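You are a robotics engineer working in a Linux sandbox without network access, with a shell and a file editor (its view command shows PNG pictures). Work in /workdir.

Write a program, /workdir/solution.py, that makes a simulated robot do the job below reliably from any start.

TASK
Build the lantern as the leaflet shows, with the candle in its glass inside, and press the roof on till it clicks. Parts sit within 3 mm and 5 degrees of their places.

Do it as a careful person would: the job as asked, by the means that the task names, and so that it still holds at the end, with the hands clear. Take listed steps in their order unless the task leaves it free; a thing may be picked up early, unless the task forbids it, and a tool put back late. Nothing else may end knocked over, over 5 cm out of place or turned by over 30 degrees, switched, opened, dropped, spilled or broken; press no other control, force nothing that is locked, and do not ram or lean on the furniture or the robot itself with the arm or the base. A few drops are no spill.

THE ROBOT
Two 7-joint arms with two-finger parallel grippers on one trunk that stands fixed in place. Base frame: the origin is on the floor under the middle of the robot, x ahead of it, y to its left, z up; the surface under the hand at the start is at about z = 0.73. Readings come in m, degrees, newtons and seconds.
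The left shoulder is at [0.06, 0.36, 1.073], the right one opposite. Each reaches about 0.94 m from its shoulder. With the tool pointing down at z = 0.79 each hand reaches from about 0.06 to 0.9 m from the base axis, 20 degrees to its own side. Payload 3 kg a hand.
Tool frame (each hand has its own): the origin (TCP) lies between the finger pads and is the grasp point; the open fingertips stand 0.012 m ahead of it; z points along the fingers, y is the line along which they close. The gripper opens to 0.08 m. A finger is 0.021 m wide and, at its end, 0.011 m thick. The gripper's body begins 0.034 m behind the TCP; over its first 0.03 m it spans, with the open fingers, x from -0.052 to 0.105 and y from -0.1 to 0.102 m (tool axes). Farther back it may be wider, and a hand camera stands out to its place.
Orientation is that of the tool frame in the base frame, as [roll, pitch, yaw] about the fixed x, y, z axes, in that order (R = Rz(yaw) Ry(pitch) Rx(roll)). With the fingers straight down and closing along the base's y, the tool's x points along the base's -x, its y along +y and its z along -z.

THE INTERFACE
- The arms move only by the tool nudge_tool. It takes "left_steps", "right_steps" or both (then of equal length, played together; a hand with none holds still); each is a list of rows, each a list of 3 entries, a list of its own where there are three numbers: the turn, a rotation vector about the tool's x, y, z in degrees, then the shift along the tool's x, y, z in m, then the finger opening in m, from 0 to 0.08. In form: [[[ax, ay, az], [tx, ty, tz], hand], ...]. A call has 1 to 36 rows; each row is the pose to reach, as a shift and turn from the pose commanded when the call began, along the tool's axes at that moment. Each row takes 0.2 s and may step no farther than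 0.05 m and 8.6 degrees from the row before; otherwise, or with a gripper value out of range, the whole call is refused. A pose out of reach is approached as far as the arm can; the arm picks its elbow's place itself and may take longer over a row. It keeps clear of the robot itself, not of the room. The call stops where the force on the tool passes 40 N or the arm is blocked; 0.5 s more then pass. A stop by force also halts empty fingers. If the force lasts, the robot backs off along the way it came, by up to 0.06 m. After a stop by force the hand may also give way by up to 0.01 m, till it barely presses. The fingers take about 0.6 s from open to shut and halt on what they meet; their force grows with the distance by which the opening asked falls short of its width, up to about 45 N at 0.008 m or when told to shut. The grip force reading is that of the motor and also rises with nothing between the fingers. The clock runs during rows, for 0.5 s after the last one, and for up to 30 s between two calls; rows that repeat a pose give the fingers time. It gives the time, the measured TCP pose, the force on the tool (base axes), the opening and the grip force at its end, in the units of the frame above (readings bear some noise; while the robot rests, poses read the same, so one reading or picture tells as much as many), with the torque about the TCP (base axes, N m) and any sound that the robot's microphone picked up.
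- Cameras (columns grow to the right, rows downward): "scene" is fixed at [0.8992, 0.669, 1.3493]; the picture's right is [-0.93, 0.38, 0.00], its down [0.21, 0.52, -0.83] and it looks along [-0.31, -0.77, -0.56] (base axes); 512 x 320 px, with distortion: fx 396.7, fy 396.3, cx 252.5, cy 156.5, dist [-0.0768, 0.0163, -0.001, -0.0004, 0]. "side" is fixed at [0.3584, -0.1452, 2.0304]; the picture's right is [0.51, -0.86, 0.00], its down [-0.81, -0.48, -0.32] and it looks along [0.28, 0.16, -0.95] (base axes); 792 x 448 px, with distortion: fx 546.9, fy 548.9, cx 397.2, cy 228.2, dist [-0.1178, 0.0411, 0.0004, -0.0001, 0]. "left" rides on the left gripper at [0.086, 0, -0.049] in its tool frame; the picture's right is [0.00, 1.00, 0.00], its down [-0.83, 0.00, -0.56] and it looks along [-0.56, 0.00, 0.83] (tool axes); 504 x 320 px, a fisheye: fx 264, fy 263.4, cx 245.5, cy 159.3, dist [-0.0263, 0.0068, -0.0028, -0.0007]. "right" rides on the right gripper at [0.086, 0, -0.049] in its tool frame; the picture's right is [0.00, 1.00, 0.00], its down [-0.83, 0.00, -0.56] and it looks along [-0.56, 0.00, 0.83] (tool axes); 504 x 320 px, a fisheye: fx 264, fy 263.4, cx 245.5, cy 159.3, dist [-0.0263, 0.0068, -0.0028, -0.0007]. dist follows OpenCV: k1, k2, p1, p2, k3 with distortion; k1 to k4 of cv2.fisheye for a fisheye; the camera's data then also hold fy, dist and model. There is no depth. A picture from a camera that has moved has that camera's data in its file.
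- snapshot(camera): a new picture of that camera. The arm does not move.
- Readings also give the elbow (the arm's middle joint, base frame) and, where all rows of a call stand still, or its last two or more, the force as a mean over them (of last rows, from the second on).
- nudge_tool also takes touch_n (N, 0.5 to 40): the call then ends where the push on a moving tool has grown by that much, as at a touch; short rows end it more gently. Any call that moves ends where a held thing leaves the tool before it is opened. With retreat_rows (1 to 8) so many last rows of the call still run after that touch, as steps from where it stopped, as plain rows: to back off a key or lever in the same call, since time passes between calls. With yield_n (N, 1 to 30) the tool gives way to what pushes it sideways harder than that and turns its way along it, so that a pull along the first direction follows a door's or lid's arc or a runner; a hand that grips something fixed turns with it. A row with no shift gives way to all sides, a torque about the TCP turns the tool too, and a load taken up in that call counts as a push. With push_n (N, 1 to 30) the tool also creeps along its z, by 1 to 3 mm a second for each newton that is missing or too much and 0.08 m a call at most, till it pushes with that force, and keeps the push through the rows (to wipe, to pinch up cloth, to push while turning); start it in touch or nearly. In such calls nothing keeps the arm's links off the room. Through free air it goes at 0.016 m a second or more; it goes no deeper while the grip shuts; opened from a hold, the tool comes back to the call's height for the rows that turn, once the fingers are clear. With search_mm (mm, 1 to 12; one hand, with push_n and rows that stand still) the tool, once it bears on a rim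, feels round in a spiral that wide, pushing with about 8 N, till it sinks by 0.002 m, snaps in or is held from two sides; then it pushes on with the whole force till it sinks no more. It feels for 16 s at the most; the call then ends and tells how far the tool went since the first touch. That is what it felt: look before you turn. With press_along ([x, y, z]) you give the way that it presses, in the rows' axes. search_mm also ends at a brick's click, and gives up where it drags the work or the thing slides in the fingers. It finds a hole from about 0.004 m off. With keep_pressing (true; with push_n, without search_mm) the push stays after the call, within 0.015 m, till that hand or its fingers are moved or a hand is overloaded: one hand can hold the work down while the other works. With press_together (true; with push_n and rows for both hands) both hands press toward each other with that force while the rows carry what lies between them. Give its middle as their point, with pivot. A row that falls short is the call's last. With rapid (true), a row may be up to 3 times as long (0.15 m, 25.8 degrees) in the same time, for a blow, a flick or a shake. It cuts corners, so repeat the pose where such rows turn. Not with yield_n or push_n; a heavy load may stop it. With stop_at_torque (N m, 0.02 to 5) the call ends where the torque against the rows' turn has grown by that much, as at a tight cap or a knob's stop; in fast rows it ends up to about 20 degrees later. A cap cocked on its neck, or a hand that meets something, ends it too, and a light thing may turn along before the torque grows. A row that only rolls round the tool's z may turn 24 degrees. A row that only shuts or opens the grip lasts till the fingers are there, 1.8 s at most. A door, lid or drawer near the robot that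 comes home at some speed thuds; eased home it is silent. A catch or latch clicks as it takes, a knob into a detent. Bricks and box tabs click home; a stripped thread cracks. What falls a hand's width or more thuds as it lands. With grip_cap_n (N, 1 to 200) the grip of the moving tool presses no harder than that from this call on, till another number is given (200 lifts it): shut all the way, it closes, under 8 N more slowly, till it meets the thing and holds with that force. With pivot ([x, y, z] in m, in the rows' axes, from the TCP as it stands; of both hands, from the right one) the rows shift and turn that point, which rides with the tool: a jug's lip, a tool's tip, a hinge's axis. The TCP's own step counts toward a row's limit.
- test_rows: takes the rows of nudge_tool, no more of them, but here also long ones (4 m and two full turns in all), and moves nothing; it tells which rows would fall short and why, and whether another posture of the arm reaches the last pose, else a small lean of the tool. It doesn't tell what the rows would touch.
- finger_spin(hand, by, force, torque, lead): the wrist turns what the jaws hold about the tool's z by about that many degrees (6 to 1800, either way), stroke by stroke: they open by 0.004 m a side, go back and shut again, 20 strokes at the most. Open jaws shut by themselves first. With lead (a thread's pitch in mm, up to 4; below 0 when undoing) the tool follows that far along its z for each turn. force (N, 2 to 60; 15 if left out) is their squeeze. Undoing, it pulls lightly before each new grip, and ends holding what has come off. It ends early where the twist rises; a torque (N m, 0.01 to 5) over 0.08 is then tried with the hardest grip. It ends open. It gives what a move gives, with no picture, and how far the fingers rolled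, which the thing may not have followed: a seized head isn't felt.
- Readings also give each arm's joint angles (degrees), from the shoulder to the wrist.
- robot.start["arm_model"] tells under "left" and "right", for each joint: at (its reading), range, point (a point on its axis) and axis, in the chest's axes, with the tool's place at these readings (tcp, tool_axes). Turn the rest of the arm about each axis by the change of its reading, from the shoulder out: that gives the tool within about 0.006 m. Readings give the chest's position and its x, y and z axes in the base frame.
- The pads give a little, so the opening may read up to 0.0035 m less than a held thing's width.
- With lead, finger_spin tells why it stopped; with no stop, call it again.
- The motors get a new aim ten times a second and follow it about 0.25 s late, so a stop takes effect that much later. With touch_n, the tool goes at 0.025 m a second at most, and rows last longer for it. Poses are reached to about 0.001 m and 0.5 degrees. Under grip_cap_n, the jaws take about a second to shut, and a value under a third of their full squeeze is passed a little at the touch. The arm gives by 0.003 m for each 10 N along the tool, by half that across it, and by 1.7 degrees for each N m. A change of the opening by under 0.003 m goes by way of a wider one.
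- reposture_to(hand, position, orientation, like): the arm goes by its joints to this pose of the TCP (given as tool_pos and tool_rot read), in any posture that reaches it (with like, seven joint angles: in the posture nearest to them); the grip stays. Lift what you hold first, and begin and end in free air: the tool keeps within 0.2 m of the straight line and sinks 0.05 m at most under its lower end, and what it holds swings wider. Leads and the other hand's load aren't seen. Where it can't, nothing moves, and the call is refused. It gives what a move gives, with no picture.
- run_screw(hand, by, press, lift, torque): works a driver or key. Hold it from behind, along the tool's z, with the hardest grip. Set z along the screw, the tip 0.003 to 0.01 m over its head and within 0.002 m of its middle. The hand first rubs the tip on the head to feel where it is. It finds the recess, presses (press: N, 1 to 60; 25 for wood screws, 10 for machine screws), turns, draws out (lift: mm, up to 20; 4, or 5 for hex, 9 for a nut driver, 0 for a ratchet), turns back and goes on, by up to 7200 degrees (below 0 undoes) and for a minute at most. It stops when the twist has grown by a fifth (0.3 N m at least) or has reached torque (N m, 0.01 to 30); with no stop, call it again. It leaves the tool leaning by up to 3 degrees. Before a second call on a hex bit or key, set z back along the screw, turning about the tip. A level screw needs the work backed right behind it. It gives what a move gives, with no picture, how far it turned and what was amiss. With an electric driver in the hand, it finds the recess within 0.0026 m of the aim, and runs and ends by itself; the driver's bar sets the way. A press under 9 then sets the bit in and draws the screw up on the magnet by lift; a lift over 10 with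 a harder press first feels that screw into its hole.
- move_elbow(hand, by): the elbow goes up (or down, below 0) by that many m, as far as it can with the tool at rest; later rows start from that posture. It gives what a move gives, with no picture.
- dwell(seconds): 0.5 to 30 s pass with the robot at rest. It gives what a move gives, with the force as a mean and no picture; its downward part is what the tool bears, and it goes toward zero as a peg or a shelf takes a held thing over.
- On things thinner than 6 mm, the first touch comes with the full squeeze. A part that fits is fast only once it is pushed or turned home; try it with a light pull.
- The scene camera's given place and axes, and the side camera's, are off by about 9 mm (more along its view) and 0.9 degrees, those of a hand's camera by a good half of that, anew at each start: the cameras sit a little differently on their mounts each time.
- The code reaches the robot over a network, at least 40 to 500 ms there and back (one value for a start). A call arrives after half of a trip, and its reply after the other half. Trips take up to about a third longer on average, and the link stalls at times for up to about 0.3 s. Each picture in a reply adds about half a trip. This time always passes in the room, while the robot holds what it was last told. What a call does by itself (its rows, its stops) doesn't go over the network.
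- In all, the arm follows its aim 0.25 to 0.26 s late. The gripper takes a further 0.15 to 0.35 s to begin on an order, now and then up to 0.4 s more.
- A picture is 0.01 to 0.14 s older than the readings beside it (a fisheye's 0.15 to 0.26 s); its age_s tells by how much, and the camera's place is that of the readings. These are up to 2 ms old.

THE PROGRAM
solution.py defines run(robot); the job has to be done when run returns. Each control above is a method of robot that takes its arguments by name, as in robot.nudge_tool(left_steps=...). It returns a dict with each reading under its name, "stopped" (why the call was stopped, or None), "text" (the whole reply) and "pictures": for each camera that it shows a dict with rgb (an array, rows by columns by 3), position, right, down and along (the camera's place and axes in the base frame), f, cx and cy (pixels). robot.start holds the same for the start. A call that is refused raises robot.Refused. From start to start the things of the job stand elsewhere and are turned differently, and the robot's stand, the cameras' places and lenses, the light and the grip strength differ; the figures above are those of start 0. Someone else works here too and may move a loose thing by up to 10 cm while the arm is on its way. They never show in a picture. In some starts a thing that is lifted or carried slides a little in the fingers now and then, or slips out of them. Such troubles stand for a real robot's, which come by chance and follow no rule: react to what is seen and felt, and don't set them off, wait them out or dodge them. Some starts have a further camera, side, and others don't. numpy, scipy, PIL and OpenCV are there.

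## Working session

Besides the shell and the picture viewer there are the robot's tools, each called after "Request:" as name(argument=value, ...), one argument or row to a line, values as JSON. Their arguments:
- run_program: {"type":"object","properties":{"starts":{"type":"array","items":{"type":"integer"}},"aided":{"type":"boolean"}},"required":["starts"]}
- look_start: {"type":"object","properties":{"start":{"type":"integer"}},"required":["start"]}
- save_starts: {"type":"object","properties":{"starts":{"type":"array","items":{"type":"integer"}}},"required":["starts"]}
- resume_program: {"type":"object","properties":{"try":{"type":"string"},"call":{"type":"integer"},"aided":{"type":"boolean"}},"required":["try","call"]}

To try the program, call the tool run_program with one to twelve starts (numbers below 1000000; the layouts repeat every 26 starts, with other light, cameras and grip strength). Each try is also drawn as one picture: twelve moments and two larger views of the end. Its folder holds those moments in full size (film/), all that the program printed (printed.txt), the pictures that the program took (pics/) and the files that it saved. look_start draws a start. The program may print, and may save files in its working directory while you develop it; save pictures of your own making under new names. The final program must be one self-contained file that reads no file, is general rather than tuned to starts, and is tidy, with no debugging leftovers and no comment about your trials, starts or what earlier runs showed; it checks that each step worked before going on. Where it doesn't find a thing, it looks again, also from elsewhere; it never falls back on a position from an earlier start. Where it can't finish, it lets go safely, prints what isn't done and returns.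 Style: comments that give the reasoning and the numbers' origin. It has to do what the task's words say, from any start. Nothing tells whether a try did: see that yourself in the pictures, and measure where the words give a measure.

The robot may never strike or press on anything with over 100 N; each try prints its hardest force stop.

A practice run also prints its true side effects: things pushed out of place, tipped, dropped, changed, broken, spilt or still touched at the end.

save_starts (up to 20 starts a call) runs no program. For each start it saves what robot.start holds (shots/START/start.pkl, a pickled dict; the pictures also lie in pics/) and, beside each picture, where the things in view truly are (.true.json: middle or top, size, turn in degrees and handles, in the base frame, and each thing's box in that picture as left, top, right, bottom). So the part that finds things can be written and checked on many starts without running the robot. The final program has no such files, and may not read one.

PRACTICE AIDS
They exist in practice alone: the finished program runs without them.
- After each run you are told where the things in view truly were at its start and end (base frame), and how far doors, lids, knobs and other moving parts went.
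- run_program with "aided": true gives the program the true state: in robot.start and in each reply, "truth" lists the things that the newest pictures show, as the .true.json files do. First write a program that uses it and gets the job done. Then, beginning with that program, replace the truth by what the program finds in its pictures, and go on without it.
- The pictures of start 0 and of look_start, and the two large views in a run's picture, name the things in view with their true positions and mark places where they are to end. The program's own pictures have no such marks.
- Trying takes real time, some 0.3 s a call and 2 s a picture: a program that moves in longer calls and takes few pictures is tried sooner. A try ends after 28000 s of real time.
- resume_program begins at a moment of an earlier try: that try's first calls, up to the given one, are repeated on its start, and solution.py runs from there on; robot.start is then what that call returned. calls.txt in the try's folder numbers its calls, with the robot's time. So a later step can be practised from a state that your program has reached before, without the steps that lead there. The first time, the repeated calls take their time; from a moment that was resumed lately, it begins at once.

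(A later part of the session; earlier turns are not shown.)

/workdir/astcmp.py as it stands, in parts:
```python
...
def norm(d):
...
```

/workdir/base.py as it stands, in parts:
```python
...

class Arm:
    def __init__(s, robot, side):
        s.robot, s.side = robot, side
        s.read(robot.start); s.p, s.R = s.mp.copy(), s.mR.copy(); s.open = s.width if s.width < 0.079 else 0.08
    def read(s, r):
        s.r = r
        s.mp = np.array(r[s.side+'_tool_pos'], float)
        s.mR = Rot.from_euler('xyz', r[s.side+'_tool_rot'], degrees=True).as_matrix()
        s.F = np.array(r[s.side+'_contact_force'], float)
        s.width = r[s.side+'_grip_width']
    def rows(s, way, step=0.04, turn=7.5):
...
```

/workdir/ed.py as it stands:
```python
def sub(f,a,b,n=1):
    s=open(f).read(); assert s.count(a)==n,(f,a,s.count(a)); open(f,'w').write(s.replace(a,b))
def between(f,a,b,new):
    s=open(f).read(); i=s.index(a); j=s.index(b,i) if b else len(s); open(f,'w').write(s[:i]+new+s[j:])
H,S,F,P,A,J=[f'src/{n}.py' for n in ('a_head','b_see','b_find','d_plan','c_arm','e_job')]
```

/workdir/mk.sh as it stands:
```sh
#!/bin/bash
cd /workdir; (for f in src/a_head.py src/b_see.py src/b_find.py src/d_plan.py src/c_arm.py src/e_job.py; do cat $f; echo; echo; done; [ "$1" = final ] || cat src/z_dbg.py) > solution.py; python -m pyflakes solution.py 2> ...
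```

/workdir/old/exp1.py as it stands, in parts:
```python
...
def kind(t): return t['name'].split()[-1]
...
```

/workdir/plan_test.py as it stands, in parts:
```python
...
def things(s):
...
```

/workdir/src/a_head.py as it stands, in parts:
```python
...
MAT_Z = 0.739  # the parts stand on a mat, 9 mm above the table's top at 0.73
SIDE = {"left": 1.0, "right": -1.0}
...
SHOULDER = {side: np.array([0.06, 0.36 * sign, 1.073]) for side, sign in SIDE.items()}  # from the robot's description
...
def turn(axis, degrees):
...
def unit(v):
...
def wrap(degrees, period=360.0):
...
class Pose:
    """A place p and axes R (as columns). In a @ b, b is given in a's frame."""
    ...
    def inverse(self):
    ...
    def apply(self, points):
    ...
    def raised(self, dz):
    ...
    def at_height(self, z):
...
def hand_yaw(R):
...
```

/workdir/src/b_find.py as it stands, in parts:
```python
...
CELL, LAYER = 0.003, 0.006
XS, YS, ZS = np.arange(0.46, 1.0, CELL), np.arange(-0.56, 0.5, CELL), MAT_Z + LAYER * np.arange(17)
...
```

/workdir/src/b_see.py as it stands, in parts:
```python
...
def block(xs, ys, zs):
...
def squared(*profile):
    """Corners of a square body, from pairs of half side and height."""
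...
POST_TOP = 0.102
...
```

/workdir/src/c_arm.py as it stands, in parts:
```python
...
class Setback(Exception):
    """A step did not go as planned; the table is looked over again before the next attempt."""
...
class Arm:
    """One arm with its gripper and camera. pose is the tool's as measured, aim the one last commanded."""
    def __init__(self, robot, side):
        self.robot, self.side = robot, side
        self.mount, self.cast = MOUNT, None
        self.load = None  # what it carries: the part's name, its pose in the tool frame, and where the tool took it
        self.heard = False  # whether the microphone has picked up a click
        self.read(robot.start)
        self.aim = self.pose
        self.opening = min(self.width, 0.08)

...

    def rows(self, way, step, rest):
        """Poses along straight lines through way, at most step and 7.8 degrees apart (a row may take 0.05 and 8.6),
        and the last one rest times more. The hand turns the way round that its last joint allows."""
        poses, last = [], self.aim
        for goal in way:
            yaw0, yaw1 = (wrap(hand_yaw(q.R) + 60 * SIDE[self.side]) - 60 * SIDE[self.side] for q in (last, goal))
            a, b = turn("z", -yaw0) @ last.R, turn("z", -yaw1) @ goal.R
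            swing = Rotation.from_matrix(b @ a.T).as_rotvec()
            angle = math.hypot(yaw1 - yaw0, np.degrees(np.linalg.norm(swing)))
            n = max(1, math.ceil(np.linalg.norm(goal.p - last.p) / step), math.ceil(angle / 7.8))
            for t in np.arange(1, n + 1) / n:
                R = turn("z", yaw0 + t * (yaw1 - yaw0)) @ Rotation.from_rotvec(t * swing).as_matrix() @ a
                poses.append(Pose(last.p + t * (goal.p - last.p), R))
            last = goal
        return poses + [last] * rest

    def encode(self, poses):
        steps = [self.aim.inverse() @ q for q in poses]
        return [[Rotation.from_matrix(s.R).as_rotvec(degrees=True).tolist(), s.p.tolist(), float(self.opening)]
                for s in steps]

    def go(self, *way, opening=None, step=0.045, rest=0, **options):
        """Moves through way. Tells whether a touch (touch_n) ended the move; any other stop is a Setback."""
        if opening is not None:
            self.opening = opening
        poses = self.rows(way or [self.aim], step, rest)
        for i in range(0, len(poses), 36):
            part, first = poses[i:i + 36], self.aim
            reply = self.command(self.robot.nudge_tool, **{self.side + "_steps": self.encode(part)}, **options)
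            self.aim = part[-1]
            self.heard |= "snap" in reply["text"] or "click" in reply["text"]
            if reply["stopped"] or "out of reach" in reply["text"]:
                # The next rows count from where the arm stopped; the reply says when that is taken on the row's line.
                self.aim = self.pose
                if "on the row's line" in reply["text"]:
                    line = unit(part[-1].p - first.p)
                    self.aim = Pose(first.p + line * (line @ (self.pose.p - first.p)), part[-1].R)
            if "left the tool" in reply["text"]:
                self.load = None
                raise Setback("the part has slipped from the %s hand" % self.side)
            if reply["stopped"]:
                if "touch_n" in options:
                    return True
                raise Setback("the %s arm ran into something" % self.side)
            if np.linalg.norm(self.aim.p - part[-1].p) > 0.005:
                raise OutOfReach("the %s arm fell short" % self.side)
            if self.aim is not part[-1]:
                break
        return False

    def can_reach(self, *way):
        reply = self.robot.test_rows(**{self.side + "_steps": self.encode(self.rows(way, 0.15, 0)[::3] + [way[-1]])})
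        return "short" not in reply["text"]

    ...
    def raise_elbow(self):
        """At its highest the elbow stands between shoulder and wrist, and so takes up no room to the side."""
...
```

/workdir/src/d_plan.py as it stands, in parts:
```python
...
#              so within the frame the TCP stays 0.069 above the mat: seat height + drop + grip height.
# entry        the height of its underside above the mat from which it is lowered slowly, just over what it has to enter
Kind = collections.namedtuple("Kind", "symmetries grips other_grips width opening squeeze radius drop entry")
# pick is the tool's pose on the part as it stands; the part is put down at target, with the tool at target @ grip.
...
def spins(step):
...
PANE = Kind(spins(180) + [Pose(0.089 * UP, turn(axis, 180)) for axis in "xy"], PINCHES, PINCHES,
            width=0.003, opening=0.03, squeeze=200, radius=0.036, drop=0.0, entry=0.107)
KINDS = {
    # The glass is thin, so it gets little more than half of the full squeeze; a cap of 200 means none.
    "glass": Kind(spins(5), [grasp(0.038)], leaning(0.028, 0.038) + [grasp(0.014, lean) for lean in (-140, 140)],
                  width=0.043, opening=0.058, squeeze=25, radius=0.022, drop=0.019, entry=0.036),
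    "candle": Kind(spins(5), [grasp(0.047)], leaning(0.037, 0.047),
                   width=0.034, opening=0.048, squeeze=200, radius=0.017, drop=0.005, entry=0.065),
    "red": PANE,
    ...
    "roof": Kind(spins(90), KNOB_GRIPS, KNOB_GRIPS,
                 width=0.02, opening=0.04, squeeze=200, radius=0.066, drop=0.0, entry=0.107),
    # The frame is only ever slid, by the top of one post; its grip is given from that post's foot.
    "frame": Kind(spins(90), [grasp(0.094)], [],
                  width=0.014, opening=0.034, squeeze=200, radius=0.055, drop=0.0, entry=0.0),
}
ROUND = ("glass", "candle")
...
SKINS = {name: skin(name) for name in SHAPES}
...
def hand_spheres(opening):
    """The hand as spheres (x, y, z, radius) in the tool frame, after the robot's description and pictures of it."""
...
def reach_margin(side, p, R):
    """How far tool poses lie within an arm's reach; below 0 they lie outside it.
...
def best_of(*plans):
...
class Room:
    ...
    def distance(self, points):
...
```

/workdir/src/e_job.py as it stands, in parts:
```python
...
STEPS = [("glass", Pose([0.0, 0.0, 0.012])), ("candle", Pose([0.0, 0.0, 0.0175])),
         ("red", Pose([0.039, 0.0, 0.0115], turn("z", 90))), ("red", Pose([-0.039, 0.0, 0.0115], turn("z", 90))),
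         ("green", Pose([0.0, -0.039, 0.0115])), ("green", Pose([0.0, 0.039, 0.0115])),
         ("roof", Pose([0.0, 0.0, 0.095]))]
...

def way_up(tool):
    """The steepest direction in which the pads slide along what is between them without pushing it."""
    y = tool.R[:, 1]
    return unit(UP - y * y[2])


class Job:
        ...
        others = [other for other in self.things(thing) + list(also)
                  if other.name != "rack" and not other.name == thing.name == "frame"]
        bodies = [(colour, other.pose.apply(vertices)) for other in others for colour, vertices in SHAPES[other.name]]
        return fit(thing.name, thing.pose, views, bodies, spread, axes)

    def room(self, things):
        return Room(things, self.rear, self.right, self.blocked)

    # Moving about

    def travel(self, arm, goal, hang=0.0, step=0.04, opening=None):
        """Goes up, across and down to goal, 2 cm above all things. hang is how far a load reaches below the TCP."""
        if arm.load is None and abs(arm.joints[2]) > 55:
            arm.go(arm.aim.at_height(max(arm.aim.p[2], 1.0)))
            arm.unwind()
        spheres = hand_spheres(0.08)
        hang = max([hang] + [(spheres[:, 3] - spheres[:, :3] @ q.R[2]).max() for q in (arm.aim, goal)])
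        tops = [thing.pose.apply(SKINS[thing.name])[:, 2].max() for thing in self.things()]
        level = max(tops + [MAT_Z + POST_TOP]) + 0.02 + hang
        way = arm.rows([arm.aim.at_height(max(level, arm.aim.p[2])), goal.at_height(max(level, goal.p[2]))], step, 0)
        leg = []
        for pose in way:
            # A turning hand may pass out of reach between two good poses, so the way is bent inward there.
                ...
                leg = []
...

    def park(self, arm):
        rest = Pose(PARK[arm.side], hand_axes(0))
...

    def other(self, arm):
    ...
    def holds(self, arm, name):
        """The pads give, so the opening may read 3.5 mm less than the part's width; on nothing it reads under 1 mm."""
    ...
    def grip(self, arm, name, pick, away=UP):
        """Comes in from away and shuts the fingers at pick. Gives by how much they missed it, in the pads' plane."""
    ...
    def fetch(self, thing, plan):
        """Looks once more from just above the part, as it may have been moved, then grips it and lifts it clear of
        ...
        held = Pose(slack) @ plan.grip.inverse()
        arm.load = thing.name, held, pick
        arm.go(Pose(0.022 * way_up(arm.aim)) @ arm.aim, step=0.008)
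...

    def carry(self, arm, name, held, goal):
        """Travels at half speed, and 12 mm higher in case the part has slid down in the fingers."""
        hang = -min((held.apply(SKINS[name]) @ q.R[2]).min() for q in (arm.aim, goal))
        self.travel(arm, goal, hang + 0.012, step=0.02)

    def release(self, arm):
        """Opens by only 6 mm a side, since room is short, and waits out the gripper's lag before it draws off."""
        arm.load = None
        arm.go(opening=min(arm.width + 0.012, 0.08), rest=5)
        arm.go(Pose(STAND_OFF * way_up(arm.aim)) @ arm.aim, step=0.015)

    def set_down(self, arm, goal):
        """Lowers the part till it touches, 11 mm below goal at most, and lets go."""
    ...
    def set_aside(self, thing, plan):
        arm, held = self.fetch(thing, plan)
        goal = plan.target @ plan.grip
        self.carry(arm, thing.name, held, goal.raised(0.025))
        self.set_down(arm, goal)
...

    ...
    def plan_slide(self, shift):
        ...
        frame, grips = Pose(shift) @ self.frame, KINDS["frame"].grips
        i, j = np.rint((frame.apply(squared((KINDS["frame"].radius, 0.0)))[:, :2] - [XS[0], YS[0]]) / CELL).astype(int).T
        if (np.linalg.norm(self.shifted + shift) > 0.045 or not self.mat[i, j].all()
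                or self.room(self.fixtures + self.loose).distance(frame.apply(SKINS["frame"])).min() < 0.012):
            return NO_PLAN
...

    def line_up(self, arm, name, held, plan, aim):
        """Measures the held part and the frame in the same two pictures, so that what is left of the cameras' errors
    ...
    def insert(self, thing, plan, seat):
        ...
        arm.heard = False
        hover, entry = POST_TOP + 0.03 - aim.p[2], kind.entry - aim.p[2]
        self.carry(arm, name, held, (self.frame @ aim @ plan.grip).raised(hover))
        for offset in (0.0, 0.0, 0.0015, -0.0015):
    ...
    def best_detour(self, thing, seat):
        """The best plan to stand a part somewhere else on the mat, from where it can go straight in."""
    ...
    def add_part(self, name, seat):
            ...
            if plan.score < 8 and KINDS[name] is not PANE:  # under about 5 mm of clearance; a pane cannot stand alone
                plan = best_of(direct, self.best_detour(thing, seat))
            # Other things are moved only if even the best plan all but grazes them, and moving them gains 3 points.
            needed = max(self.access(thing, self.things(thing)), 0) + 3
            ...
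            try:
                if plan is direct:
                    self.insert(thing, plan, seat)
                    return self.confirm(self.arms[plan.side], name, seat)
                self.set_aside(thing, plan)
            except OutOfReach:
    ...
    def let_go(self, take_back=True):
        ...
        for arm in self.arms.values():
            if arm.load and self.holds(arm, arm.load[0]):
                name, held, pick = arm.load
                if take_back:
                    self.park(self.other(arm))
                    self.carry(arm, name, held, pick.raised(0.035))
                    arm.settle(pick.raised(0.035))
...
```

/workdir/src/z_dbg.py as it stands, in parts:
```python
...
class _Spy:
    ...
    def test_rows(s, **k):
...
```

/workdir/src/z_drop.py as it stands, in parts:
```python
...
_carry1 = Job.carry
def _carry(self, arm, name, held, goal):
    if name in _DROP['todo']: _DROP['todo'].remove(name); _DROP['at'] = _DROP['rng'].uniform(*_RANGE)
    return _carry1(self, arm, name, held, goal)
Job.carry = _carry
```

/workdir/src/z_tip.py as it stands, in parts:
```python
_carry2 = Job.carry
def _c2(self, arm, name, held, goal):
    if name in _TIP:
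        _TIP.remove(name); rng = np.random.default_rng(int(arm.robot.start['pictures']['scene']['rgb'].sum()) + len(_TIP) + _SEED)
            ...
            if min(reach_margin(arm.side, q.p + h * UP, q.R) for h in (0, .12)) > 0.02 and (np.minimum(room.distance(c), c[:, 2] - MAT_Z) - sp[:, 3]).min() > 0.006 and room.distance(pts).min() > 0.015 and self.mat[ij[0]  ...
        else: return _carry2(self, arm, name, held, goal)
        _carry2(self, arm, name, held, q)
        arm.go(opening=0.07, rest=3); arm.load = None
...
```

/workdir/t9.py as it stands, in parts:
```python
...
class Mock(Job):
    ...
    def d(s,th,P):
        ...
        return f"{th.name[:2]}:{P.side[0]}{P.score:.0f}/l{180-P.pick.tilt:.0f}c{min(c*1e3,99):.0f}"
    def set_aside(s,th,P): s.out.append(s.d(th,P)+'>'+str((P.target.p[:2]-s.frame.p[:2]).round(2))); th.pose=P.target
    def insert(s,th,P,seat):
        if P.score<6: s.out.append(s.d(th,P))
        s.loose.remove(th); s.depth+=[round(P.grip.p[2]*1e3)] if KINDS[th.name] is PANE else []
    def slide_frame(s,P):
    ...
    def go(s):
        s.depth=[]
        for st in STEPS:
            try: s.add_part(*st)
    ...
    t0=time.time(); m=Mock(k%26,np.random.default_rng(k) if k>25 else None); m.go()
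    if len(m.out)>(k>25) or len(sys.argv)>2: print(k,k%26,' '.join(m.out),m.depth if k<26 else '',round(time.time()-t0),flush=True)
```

```bash
cd /workdir; cp -r src old/src_029; python - <<'E'
from ed import *
# Arm.follow
sub(A,'''    def can_reach(self, *way):''','''    def follow(self, poses, opening=None):
        """Goes a long way through free air. A turning hand draws the elbow out toward the wall, so after each 40 degrees
        (axes that differ by 1) the elbow is brought back if it has come as far out as the shoulder."""
        leg = []
        for pose in poses[:-1]:
            leg.append(pose)
            if np.linalg.norm(pose.R - self.aim.R) > 1.0:
                self.go(*leg, opening=opening)
                leg = []
                if abs(self.elbow[1]) > abs(SHOULDER[self.side][1]):
                    self.raise_elbow()
        self.go(*leg, poses[-1], opening=opening)

    def can_reach(self, *way):''')
between(J,'        leg = []\n        for pose in way:','    def park','''        for pose in way:  # a turning hand may pass out of reach between two good poses, so the way is bent inward there
            inward = 0.004 * unit((SHOULDER[arm.side] - pose.p) * [1, 1, 0])
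            while (pose.p[2] > level - 0.001 and
                   reach_margin(arm.side, pose.p, pose.R) < 0.004 < reach_margin(arm.side, pose.p + 50 * inward, pose.R)):
                pose.p = pose.p + inward
        arm.follow(way + [goal], opening)

    def low_way(self, arm, load, hang, goal):
        """The lowest, and then the shortest, way to goal on which the load (points in the tool frame) stays over the mat
        and, like the hand, 8 mm from all things; None if there is none. It may turn at two points of a square round
        the frame, and so pass in between the posts, which leave the glass 10 mm on either side."""
        room, spheres = self.room(self.things()), np.vstack([hand_spheres(arm.width), np.pad(load, ((0, 0), (0, 1)))])
        square = [self.frame.apply(p) for p in block((-0.08, 0.0, 0.125), (-0.125, 0.0, 0.125), (0.0,)) if p.any()]
        routes = [[]] + [[a] for a in square] + [[a, b] for a in square for b in square if 0 < np.linalg.norm(a - b) < 0.13]
        routes.sort(key=lambda route: np.linalg.norm(np.diff([arm.aim.p, *route, goal.p], axis=0)[:, :2], axis=1).sum())
        # The last of these heights clears the candle and the roof on the mat, which are 0.062 high.
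        levels = np.unique(np.maximum(MAT_Z + hang + np.array([0.025, 0.046, 0.077]), max(arm.aim.p[2], goal.p[2])))
        for level, route in itertools.product(levels, routes):
            way = [pose.at_height(level) for pose in [arm.aim] + [Pose(p, goal.R) for p in route] + [goal]]
            poses = [pose for pose in arm.rows(way, 0.01, 0) if pose.p[2] > level - 0.001]
            p, R = np.array([pose.p for pose in poses]), np.array([pose.R for pose in poses])
            if self.on_mat(p) and reach_margin(arm.side, p, R).min() > 0.004:
                centres = p[:, None] + spheres[:, :3] @ R.transpose(0, 2, 1)
                if (np.minimum(room.distance(centres), centres[..., 2] - MAT_Z) - spheres[:, 3]).min() > 0.008:
                    return way + [goal]
        return None

''')
sub(J,'''    # Moving about
''','''    def on_mat(self, points):
        cells = np.rint((points[:, :2] - [XS[0], YS[0]]) / CELL).astype(int)
        return self.mat[tuple(np.clip(cells, 0, np.array(self.mat.shape) - 1).T)].all()

    # Moving about
''')
between(J,'    def carry(','    def release','''    def carry(self, arm, name, held, goal):
        """Moves a part at half speed. The glass can break and the candle roll away, so these two are kept as low as
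        the way allows. Over the top, 12 mm are added in case the part has slid down in the fingers."""
        load = held.apply(SKINS[name])
        hang = -min((load @ q.R[2]).min() for q in (arm.aim, goal))
        way = self.low_way(arm, load[::3], hang, goal) if name in ROUND else None
        if way:
            arm.follow(arm.rows(way, 0.02, 0))
        else:
            self.travel(arm, goal, hang + 0.012, step=0.02)

''')
sub(J,'''        i, j = np.rint((frame.apply(squared((KINDS["frame"].radius, 0.0)))[:, :2] - [XS[0], YS[0]]) / CELL).astype(int).T
        if (np.linalg.norm(self.shifted + shift) > 0.045 or not self.mat[i, j].all()
''','''        corners = frame.apply(squared((KINDS["frame"].radius, 0.0)))
        if (np.linalg.norm(self.shifted + shift) > 0.045 or not self.on_mat(corners)
''')
sub(J,'hover, entry = POST_TOP + 0.03 - aim.p[2], kind.entry - aim.p[2]','hover, entry = kind.hover - aim.p[2], kind.entry - aim.p[2]')
sub(P,'''# entry        the height of its underside above the mat from which it is lowered slowly, just over what it has to enter
Kind = collections.namedtuple("Kind", "symmetries grips other_grips width opening squeeze radius drop entry")''',
'''# hover        the height of its underside above the mat at which it is measured over its seat
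# entry        the one from which it is lowered slowly, just over what it has to enter
Kind = collections.namedtuple("Kind", "symmetries grips other_grips width opening squeeze radius drop hover entry")''')
sub(P,'radius=0.036, drop=0.0, entry=0.107','radius=0.036, drop=0.0, hover=0.132, entry=0.107')
sub(P,'drop=0.019, entry=0.036','drop=0.019, hover=0.046, entry=0.036')
sub(P,'drop=0.005, entry=0.065','drop=0.005, hover=0.077, entry=0.065')
sub(P,'radius=0.066, drop=0.0, entry=0.107','radius=0.066, drop=0.0, hover=0.132, entry=0.107')
sub(P,'radius=0.055, drop=0.0, entry=0.0','radius=0.055, drop=0.0, hover=0.0, entry=0.0')
# mock: report low ways
sub('t9.py','''    def set_aside(s,th,P): s.out.append(s.d(th,P)+'>'+str((P.target.p[:2]-s.frame.p[:2]).round(2))); th.pose=P.target
    def insert(s,th,P,seat):
        if P.score<6: s.out.append(s.d(th,P))
''','''    def low(s,th,P,goal):
        if th.name not in ROUND: return
        a=Arm.__new__(Arm); a.side=P.side; a.aim=Pose(.022*way_up(P.pick))@P.pick; a.width=KINDS[th.name].width
        load=P.grip.inverse().apply(SKINS[th.name]); hang=-min((load@q.R[2]).min() for q in(a.aim,goal))
        L=s.loose; s.loose=[t for t in L if t is not th]; t0=time.time(); w=s.low_way(a,load[::3],hang,goal); s.loose=L
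        s.out.append(f"{th.name[0].upper()}{(w[0].p[2]-hang-MAT_Z)*1e3:.0f}v{len(w)-3}" if w else th.name[0].upper()+'high'+f'({time.time()-t0:.1f}s)')
    def set_aside(s,th,P): s.out.append(s.d(th,P)+'>'+str((P.target.p[:2]-s.frame.p[:2]).round(2))); s.low(th,P,(P.target@P.grip).raised(.025)); th.pose=P.target
    def insert(s,th,P,seat):
        if P.score<6: s.out.append(s.d(th,P))
        s.low(th,P,(P.target@P.grip).at_height(MAT_Z+KINDS[th.name].hover+P.grip.p[2]))
''')
sub('t9.py','for st in STEPS:','for st in STEPS[:2]:')
sub('t9.py',",m.depth if k<26 else ''","")
E
./mk.sh; (python t9.py "range(0,13)" & python t9.py "range(13,26)"; wait) 2>&1 | sort -n | cut -c1-200
```

```text
1373 solution.py
0 0 Ghigh(1.4s) C77v1 3
1 1 G47v1 slide[-42.   0.] ca:l6/l25c13>[ 0.12 -0.11] C46v0 C77v1 22
2 2 gl:r7/l15c12>[ 0.13 -0.06] G26v0 G77v1 C77v1 8
3 3 G47v1 C77v1 2
4 4 G47v1 C77v1 1
5 5 G47v1 C77v1 1
6 6 gl:r6/l20c12>[ 0.13 -0.02] G26v0 G47v1 C77v1 11
7 7 G47v1 C77v1 1
8 8 G47v0 ca:r7/l30c19>[ 0.11 -0.07] C77v0 C77v1 9
9 9 gl:r6/l30c17>[ 0.13 -0.05] Ghigh(0.6s) G47v2 C77v1 9
10 10 G47v2 C77v1 1
11 11 G47v1 ca:r10/l10c15>[ 0.13 -0.07] C25v0 C77v1 6
12 12 G47v1 C77v1 1
13 13 G47v1 C77v1 1
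14 14 G47v1 C77v1 1
15 15 G47v0 C77v0 1
16 16 slide[-15. -26.] G77v1 C77v1 18
17 17 G47v1 C77v0 1
18 18 gl:l10/l15c14>[-0.06  0.17] G26v0 Ghigh(0.8s) ca:r11/l0c13>[-0.06 -0.13] C25v0 C77v1 13
19 19 Ghigh(0.1s) C77v1 1
20 20 G47v1 C77v0 1
21 21 gl:r4/l0c3 G47v2 C77v0 34
22 22 G47v2 C77v1 2
23 23 gl:r7/l25c19>[-0.01 -0.12] G77v1 G47v1 C77v1 18
24 24 gl:r5/l25c13>[ 0.08 -0.13] G77v0 G47v1 C77v1 28
25 25 G47v1 C77v1 2
```

```bash
cd /workdir; python - <<'E'
from ed import *
between(A,'    def rows(self','    def encode','')
sub(A,'''class Arm:
''','''def rows(side, way, step):
    """Poses along straight lines from the first of way through the rest, at most step and 7.8 degrees apart (a row may
    take 0.05 and 8.6). The hand turns the way round that its last joint allows."""
    poses = []
    for last, goal in zip(way, way[1:]):
        yaw0, yaw1 = (wrap(hand_yaw(q.R) + 60 * SIDE[side]) - 60 * SIDE[side] for q in (last, goal))
        a, b = turn("z", -yaw0) @ last.R, turn("z", -yaw1) @ goal.R
        swing = Rotation.from_matrix(b @ a.T).as_rotvec()
        angle = math.hypot(yaw1 - yaw0, np.degrees(np.linalg.norm(swing)))
        n = max(1, math.ceil(np.linalg.norm(goal.p - last.p) / step), math.ceil(angle / 7.8))
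        for t in np.arange(1, n + 1) / n:
            R = turn("z", yaw0 + t * (yaw1 - yaw0)) @ Rotation.from_rotvec(t * swing).as_matrix() @ a
            poses.append(Pose(last.p + t * (goal.p - last.p), R))
    return poses


class Arm:
''')
sub(A,'''        """Moves through way. Tells whether a touch (touch_n) ended the move; any other stop is a Setback."""''',
'''        """Moves through way and rests there for so many rows. Tells whether a touch (touch_n) ended the move; any
        other stop is a Setback."""''')
sub(A,'''        poses = self.rows(way or [self.aim], step, rest)
''','''        way = way or [self.aim]
        poses = rows(self.side, [self.aim, *way], step) + [way[-1]] * rest
''')
sub(A,'''        reply = self.robot.test_rows(**{self.side + "_steps": self.encode(self.rows(way, 0.15, 0)[::3] + [way[-1]])})
        return "short" not in reply["text"]''','''        poses = rows(self.side, [self.aim, *way], 0.15)[::3] + [way[-1]]
        return "short" not in self.robot.test_rows(**{self.side + "_steps": self.encode(poses)})["text"]''')
sub(J,'''        way = arm.rows([arm.aim.at_height(max(level, arm.aim.p[2])), goal.at_height(max(level, goal.p[2]))], step, 0)
''','''        way = rows(arm.side, [arm.aim] + [pose.at_height(max(level, pose.p[2])) for pose in (arm.aim, goal)], step)
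''')
between(J,'    def low_way','    def park','''    def low_way(self, side, thing, held, start, goal):
        """The lowest, and then the shortest, way from start to goal on which a held thing stays over the mat and, like
        the hand, 8 mm from all others; None if there is none. It may turn at two points of a square round the frame,
        and so pass in between the posts, which leave the glass 10 mm on either side."""
        room, load = self.room(self.things(thing)), held.apply(SKINS[thing.name][::3])
        spheres = np.vstack([hand_spheres(KINDS[thing.name].width), np.pad(load, ((0, 0), (0, 1)))])
        square = [self.frame.apply(p) for p in block((-0.08, 0.0, 0.125), (-0.125, 0.0, 0.125), (0.0,)) if p.any()]
        routes = [[]] + [[a] for a in square] + [[a, b] for a in square for b in square if 0 < np.linalg.norm(a - b) < 0.13]
        routes.sort(key=lambda route: np.linalg.norm(np.diff([start.p, *route, goal.p], axis=0)[:, :2], axis=1).sum())
        # The part's underside is just off the mat, at the glass's hover, or over the candle and the roof (0.062 high).
        levels = MAT_Z + np.array([0.025, 0.046, 0.077]) + overhang(load, start, goal)
        for level, route in itertools.product(np.unique(np.maximum(levels, max(start.p[2], goal.p[2]))), routes):
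            way = [pose.at_height(level) for pose in [start] + [Pose(p, goal.R) for p in route] + [goal]]
            poses = rows(side, way, 0.01)
            p, R = np.array([pose.p for pose in poses]), np.array([pose.R for pose in poses])
            if self.on_mat(p) and reach_margin(side, p, R).min() > 0.004:
                centres = p[:, None] + spheres[:, :3] @ R.transpose(0, 2, 1)
                if (np.minimum(room.distance(centres), centres[..., 2] - MAT_Z) - spheres[:, 3]).min() > 0.008:
                    return [start, *way, goal]
        return None

''')
sub(J,'''def way_up(tool):''','''def overhang(points, *tools):
    """How far points in the tool frame reach below the TCP in any of these poses."""
    return -min((points @ tool.R[2]).min() for tool in tools)


def way_up(tool):''')
between(J,'    def carry(','    def release','''    def carry(self, arm, goal):
        """Moves the load at half speed. The glass can break and the candle roll away, so these two are kept as low as
        the way allows. Over the top, 12 mm are added in case the part has slid down in the fingers."""
        thing, held, _ = arm.load
        way = self.low_way(arm.side, thing, held, arm.aim, goal) if thing.name in ROUND else None
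        if way:
            arm.follow(rows(arm.side, way, 0.02))
        else:
            self.travel(arm, goal, overhang(held.apply(SKINS[thing.name]), arm.aim, goal) + 0.012, step=0.02)

''')
sub(J,'arm.load = thing.name, held, pick','arm.load = thing, held, pick')
sub(A,"what it carries: the part's name, its pose","what it carries: the Thing, its pose")
sub(J,'''        arm, held = self.fetch(thing, plan)
        goal = plan.target @ plan.grip
        self.carry(arm, thing.name, held, goal.raised(0.025))''','''        arm, _ = self.fetch(thing, plan)
        goal = plan.target @ plan.grip
        self.carry(arm, goal.raised(0.025))''')
sub(J,'self.carry(arm, name, held, (self.frame @ aim @ plan.grip).raised(hover))','self.carry(arm, (self.frame @ aim @ plan.grip).raised(hover))')
sub(J,'''            if arm.load and self.holds(arm, arm.load[0]):
                name, held, pick = arm.load
''','''            if arm.load and self.holds(arm, arm.load[0].name):
                pick = arm.load[2]
''')
sub(J,'self.carry(arm, name, held, pick.raised(0.035))','self.carry(arm, pick.raised(0.035))')
sub(J,'''    def line_up(self''','''    def lowest_turn(self, thing, plan):
        """The fingers pass between the posts only one behind the other. A round part may go in with the hand turned by
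        any right angle, so the turn is taken that opens the lowest way."""
        def level(option):
            goal = option.target.at_height(MAT_Z + KINDS[thing.name].hover) @ option.grip
            way = self.low_way(option.side, thing, option.grip.inverse(), option.pick, goal)
            return round(way[1].p[2] - goal.p[2], 2) if way else np.inf
        return min((plan._replace(grip=spin @ plan.grip) for spin in spins(90)), key=level)

    def line_up(self''')
sub(J,'''                plan = best_of(direct, self.best_detour(thing, seat))
''','''                plan = best_of(direct, self.best_detour(thing, seat))
''')
sub(J,'''                if plan is direct:
                    self.insert(thing, plan, seat)
''','''                if plan is direct:
                    plan = self.lowest_turn(thing, plan) if name in ROUND else plan
                    self.insert(thing, plan, seat)
''')
between('t9.py','        a=Arm.__new__','    def set_aside','''        held=P.grip.inverse(); st=Pose(.022*way_up(P.pick))@P.pick; hang=overhang(held.apply(SKINS[th.name]),st,goal); w=s.low_way(P.side,th,held,st,goal)
        s.out.append((f"{th.name[0].upper()}{(w[1].p[2]-hang-MAT_Z)*1e3:.0f}v{len(w)-4}" if w else th.name[0].upper()+'high')+f"{P.side[0]}{hand_yaw(goal.R):.0f}")
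''')
# harnesses
sub('src/z_tip.py','def _c2(self, arm, name, held, goal):\n','def _c2(self, arm, goal):\n    name, held = arm.load[0].name, arm.load[1]\n')
sub('src/z_tip.py','_carry2(self, arm, name, held, goal)','_carry2(self, arm, goal)',2)
sub('src/z_tip.py','_carry2(self, arm, name, held, q)','_carry2(self, arm, q)')
sub('src/z_drop.py','def _carry(self, arm, name, held, goal):\n','def _carry(self, arm, goal):\n    name = arm.load[0].name\n')
sub('src/z_drop.py','_carry1(self, arm, name, held, goal)','_carry1(self, arm, goal)')
E
grep -n 'rows' src/b_see.py src/e_job.py | cut -c1-140; ./mk.sh; (python t9.py "range(0,13)" & python t9.py "range(13,26)"; wait) 2>&1 | sort -n | cut -c1-200
```

```text
src/b_see.py:105:        rows, columns = self.lens["rgb"].shape[:2]
src/b_see.py:106:        return u, v, (angle < 1.0) & (u > 1) & (u < columns - 2) & (v > 1) & (v < rows - 2)
src/b_see.py:228:        pose, rows, offsets, weights = moved(start, axes, x[:6]), [], [], []
src/b_see.py:231:            rows.append(np.hstack([lever(points, normals, axes)]
src/b_see.py:235:        J, offset, weight = np.concatenate(rows), np.concatenate(offsets), np.concatenate(weights)
src/e_job.py:92:        way = rows(arm.side, [arm.aim] + [pose.at_height(max(level, pose.p[2])) for pose in (arm.aim, goal)], step)
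src/e_job.py:113:            poses = rows(side, way, 0.01)
src/e_job.py:329:            arm.follow(rows(arm.side, way, 0.02))
1390 solution.py
0 0 Ghighl-0 C77v1r-0 6
1 1 G47v1r-0 slide[-42.   0.] ca:l6/l25c13>[ 0.12 -0.11] C46v0l155 C77v1r-0 31
2 2 gl:r7/l15c12>[ 0.13 -0.06] G26v0r150 G77v1r-0 C77v1r-0 16
3 3 G47v1r-0 C77v1r-0 4
4 4 G47v1r-0 C77v1r-0 5
5 5 G47v1r-0 C77v1r-0 5
6 6 gl:r6/l20c12>[ 0.13 -0.02] G26v0r170 G47v1r-0 C77v1r-0 19
7 7 G47v1r-0 C77v1r-0 4
8 8 G47v0r-0 ca:r7/l30c19>[ 0.11 -0.07] C77v0r90 C77v1r-0 17
9 9 gl:r6/l30c17>[ 0.13 -0.05] Ghighr-80 G47v2r-0 C77v1r-0 13
10 10 G47v2r-0 C77v1r-0 5
11 11 G47v1r-0 ca:r10/l10c15>[ 0.13 -0.07] C25v0r5 C77v1r-0 10
12 12 G47v1r-0 C77v1r-0 4
13 13 G47v1r-0 C77v1l-0 5
14 14 G47v1r-0 C77v1r-0 3
15 15 G47v0r-0 C77v0r-0 3
16 16 slide[-15. -26.] G77v1l-0 C77v1r-0 29
17 17 G47v1r-0 C77v0r-0 4
18 18 gl:l10/l15c14>[-0.06  0.17] G26v0l-0 Ghighl-0 ca:r11/l0c13>[-0.06 -0.13] C25v0r35 C77v1l-0 22
19 19 Ghighr-0 C77v1r-0 3
20 20 G47v1r-0 C77v0r-0 4
21 21 gl:r4/l0c3 G47v2r-0 C77v0r-0 41
22 22 G47v2l-0 C77v1l-0 4
23 23 gl:r7/l25c19>[-0.01 -0.12] G77v1r50 G47v1r-0 C77v1r-0 22
24 24 gl:r5/l25c13>[ 0.08 -0.13] G77v0r100 G47v1r-0 C77v1r-0 35
25 25 G47v1r-0 C77v1r-0 4
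```

```bash
cd /workdir && ls && cat mk.sh && wc -l src/*.py && cat src/a_head.py
```

```text
ana1.py
astcmp.py
base.py
colst.py
ed.py
elb.py
falls.py
ff.pkl
ff2.py
ff3.py
fitframe.py
geo.py
jt.py
mk.sh
off.py
old
pics
plan_test.py
runs
sheet.py
shots
shp.py
shp2.py
shp3.py
slides.py
solution.py
src
start0
t1.py
t10.py
t11.py
t12.py
t13.py
t14.py
t2.py
t3.py
t3s.py
t4.py
t5.py
t6.py
t7.py
t8.py
t9.py
tl.py
v
vw.py
vw2.py
#!/bin/bash
cd /workdir; (for f in src/a_head.py src/b_see.py src/b_find.py src/d_plan.py src/c_arm.py src/e_job.py; do cat $f; echo; echo; done; [ "$1" = final ] || cat src/z_dbg.py) > solution.py; python -m pyflakes solution.py 2>/dev/null; mkdir -p /tmp/imp; (cd /tmp/imp; python -c "import runpy;runpy.run_path(\"/workdir/solution.py\")"); wc -l solution.py
   88 src/a_head.py
   74 src/b_find.py
  243 src/b_see.py
  134 src/c_arm.py
  193 src/d_plan.py
  582 src/e_job.py
   64 src/z_dbg.py
   17 src/z_drop.py
   28 src/z_tip.py
 1423 total
"""Builds the lantern in the leaflet's order: the glass into the frame's brass ring, the candle into the glass, the two
red panes, the two green panes, and the roof, which is pressed on till it clicks.

Seeing    The parts' outlines are fitted to the edges in the hand cameras' pictures. The same fit, made on the frame,
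          tells how these cameras really sit on their mounts.
Planning  Every grip on a part is rated by the room that it leaves round the hand. A part that no hand can put straight
          into the lantern is first set down in a better place.
Doing     Each part is measured in the fingers just above the lantern, goes in under a touch limit, and is looked at
          again once it sits. Whatever goes wrong raises Setback: the hands are emptied and the table is looked over anew.

Units are metres, degrees and newtons, and places are in the base frame, unless a comment says otherwise.
"""
import collections
import itertools
import math

import cv2
import numpy as np
from scipy.ndimage import gaussian_filter1d, map_coordinates
from scipy.spatial import ConvexHull, cKDTree
from scipy.spatial.distance import cdist
from scipy.spatial.transform import Rotation

# ---------------------------------------------------------------------------------------------------------- geometry

UP = np.array([0.0, 0.0, 1.0])
MAT_Z = 0.739  # the parts stand on a mat, 9 mm above the table's top at 0.73
SIDE = {"left": 1.0, "right": -1.0}
OTHER = {"left": "right", "right": "left"}
SHOULDER = {side: np.array([0.06, 0.36 * sign, 1.073]) for side, sign in SIDE.items()}  # from the robot's description
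# An idle hand waits in front of its own shoulder and short of the table, out of the other hand's way. At this height
# the upper arm stands upright, so the elbow stays in however the shoulder is twisted.
PARK = {side: np.array([0.46, 0.37 * sign, 0.88]) for side, sign in SIDE.items()}


def turn(axis, degrees):
    return Rotation.from_euler(axis, degrees, degrees=True).as_matrix()


def unit(v):
    return v / (np.linalg.norm(v, axis=-1, keepdims=True) + 1e-12)


def wrap(degrees, period=360.0):
    return (degrees + period / 2) % period - period / 2


class Pose:
    """A place p and axes R (as columns). In a @ b, b is given in a's frame."""

    def __init__(self, p=(0.0, 0.0, 0.0), R=None):
        self.p = np.array(p, float)
        self.R = np.eye(3) if R is None else R

    def __matmul__(self, other):
        return Pose(self.p + self.R @ other.p, self.R @ other.R)

    def inverse(self):
        return Pose(-self.R.T @ self.p, self.R.T)

    def apply(self, points):
        return np.asarray(points) @ self.R.T + self.p

    def local(self, points):
        return (np.asarray(points) - self.p) @ self.R

    def raised(self, dz):
        return Pose(self.p + dz * UP, self.R)

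    def at_height(self, z):
        return self.raised(z - self.p[2])

    @property
    def yaw(self):
        return math.degrees(math.atan2(self.R[1, 0] - self.R[0, 1], self.R[0, 0] + self.R[1, 1]))

    @property
    def tilt(self):
        return math.degrees(math.acos(np.clip(self.R[2, 2], -1, 1)))


def hand_axes(yaw, lean=0.0):
    """Tool axes with the fingers down, leaning about their closing line (at yaw 0, above 0 points them ahead)."""
    return turn("z", yaw) @ turn("y", -lean) @ np.diag([-1.0, 1.0, -1.0])


def hand_yaw(R):
    return np.degrees(np.arctan2(-R[..., 0, 1], R[..., 1, 1]))
```

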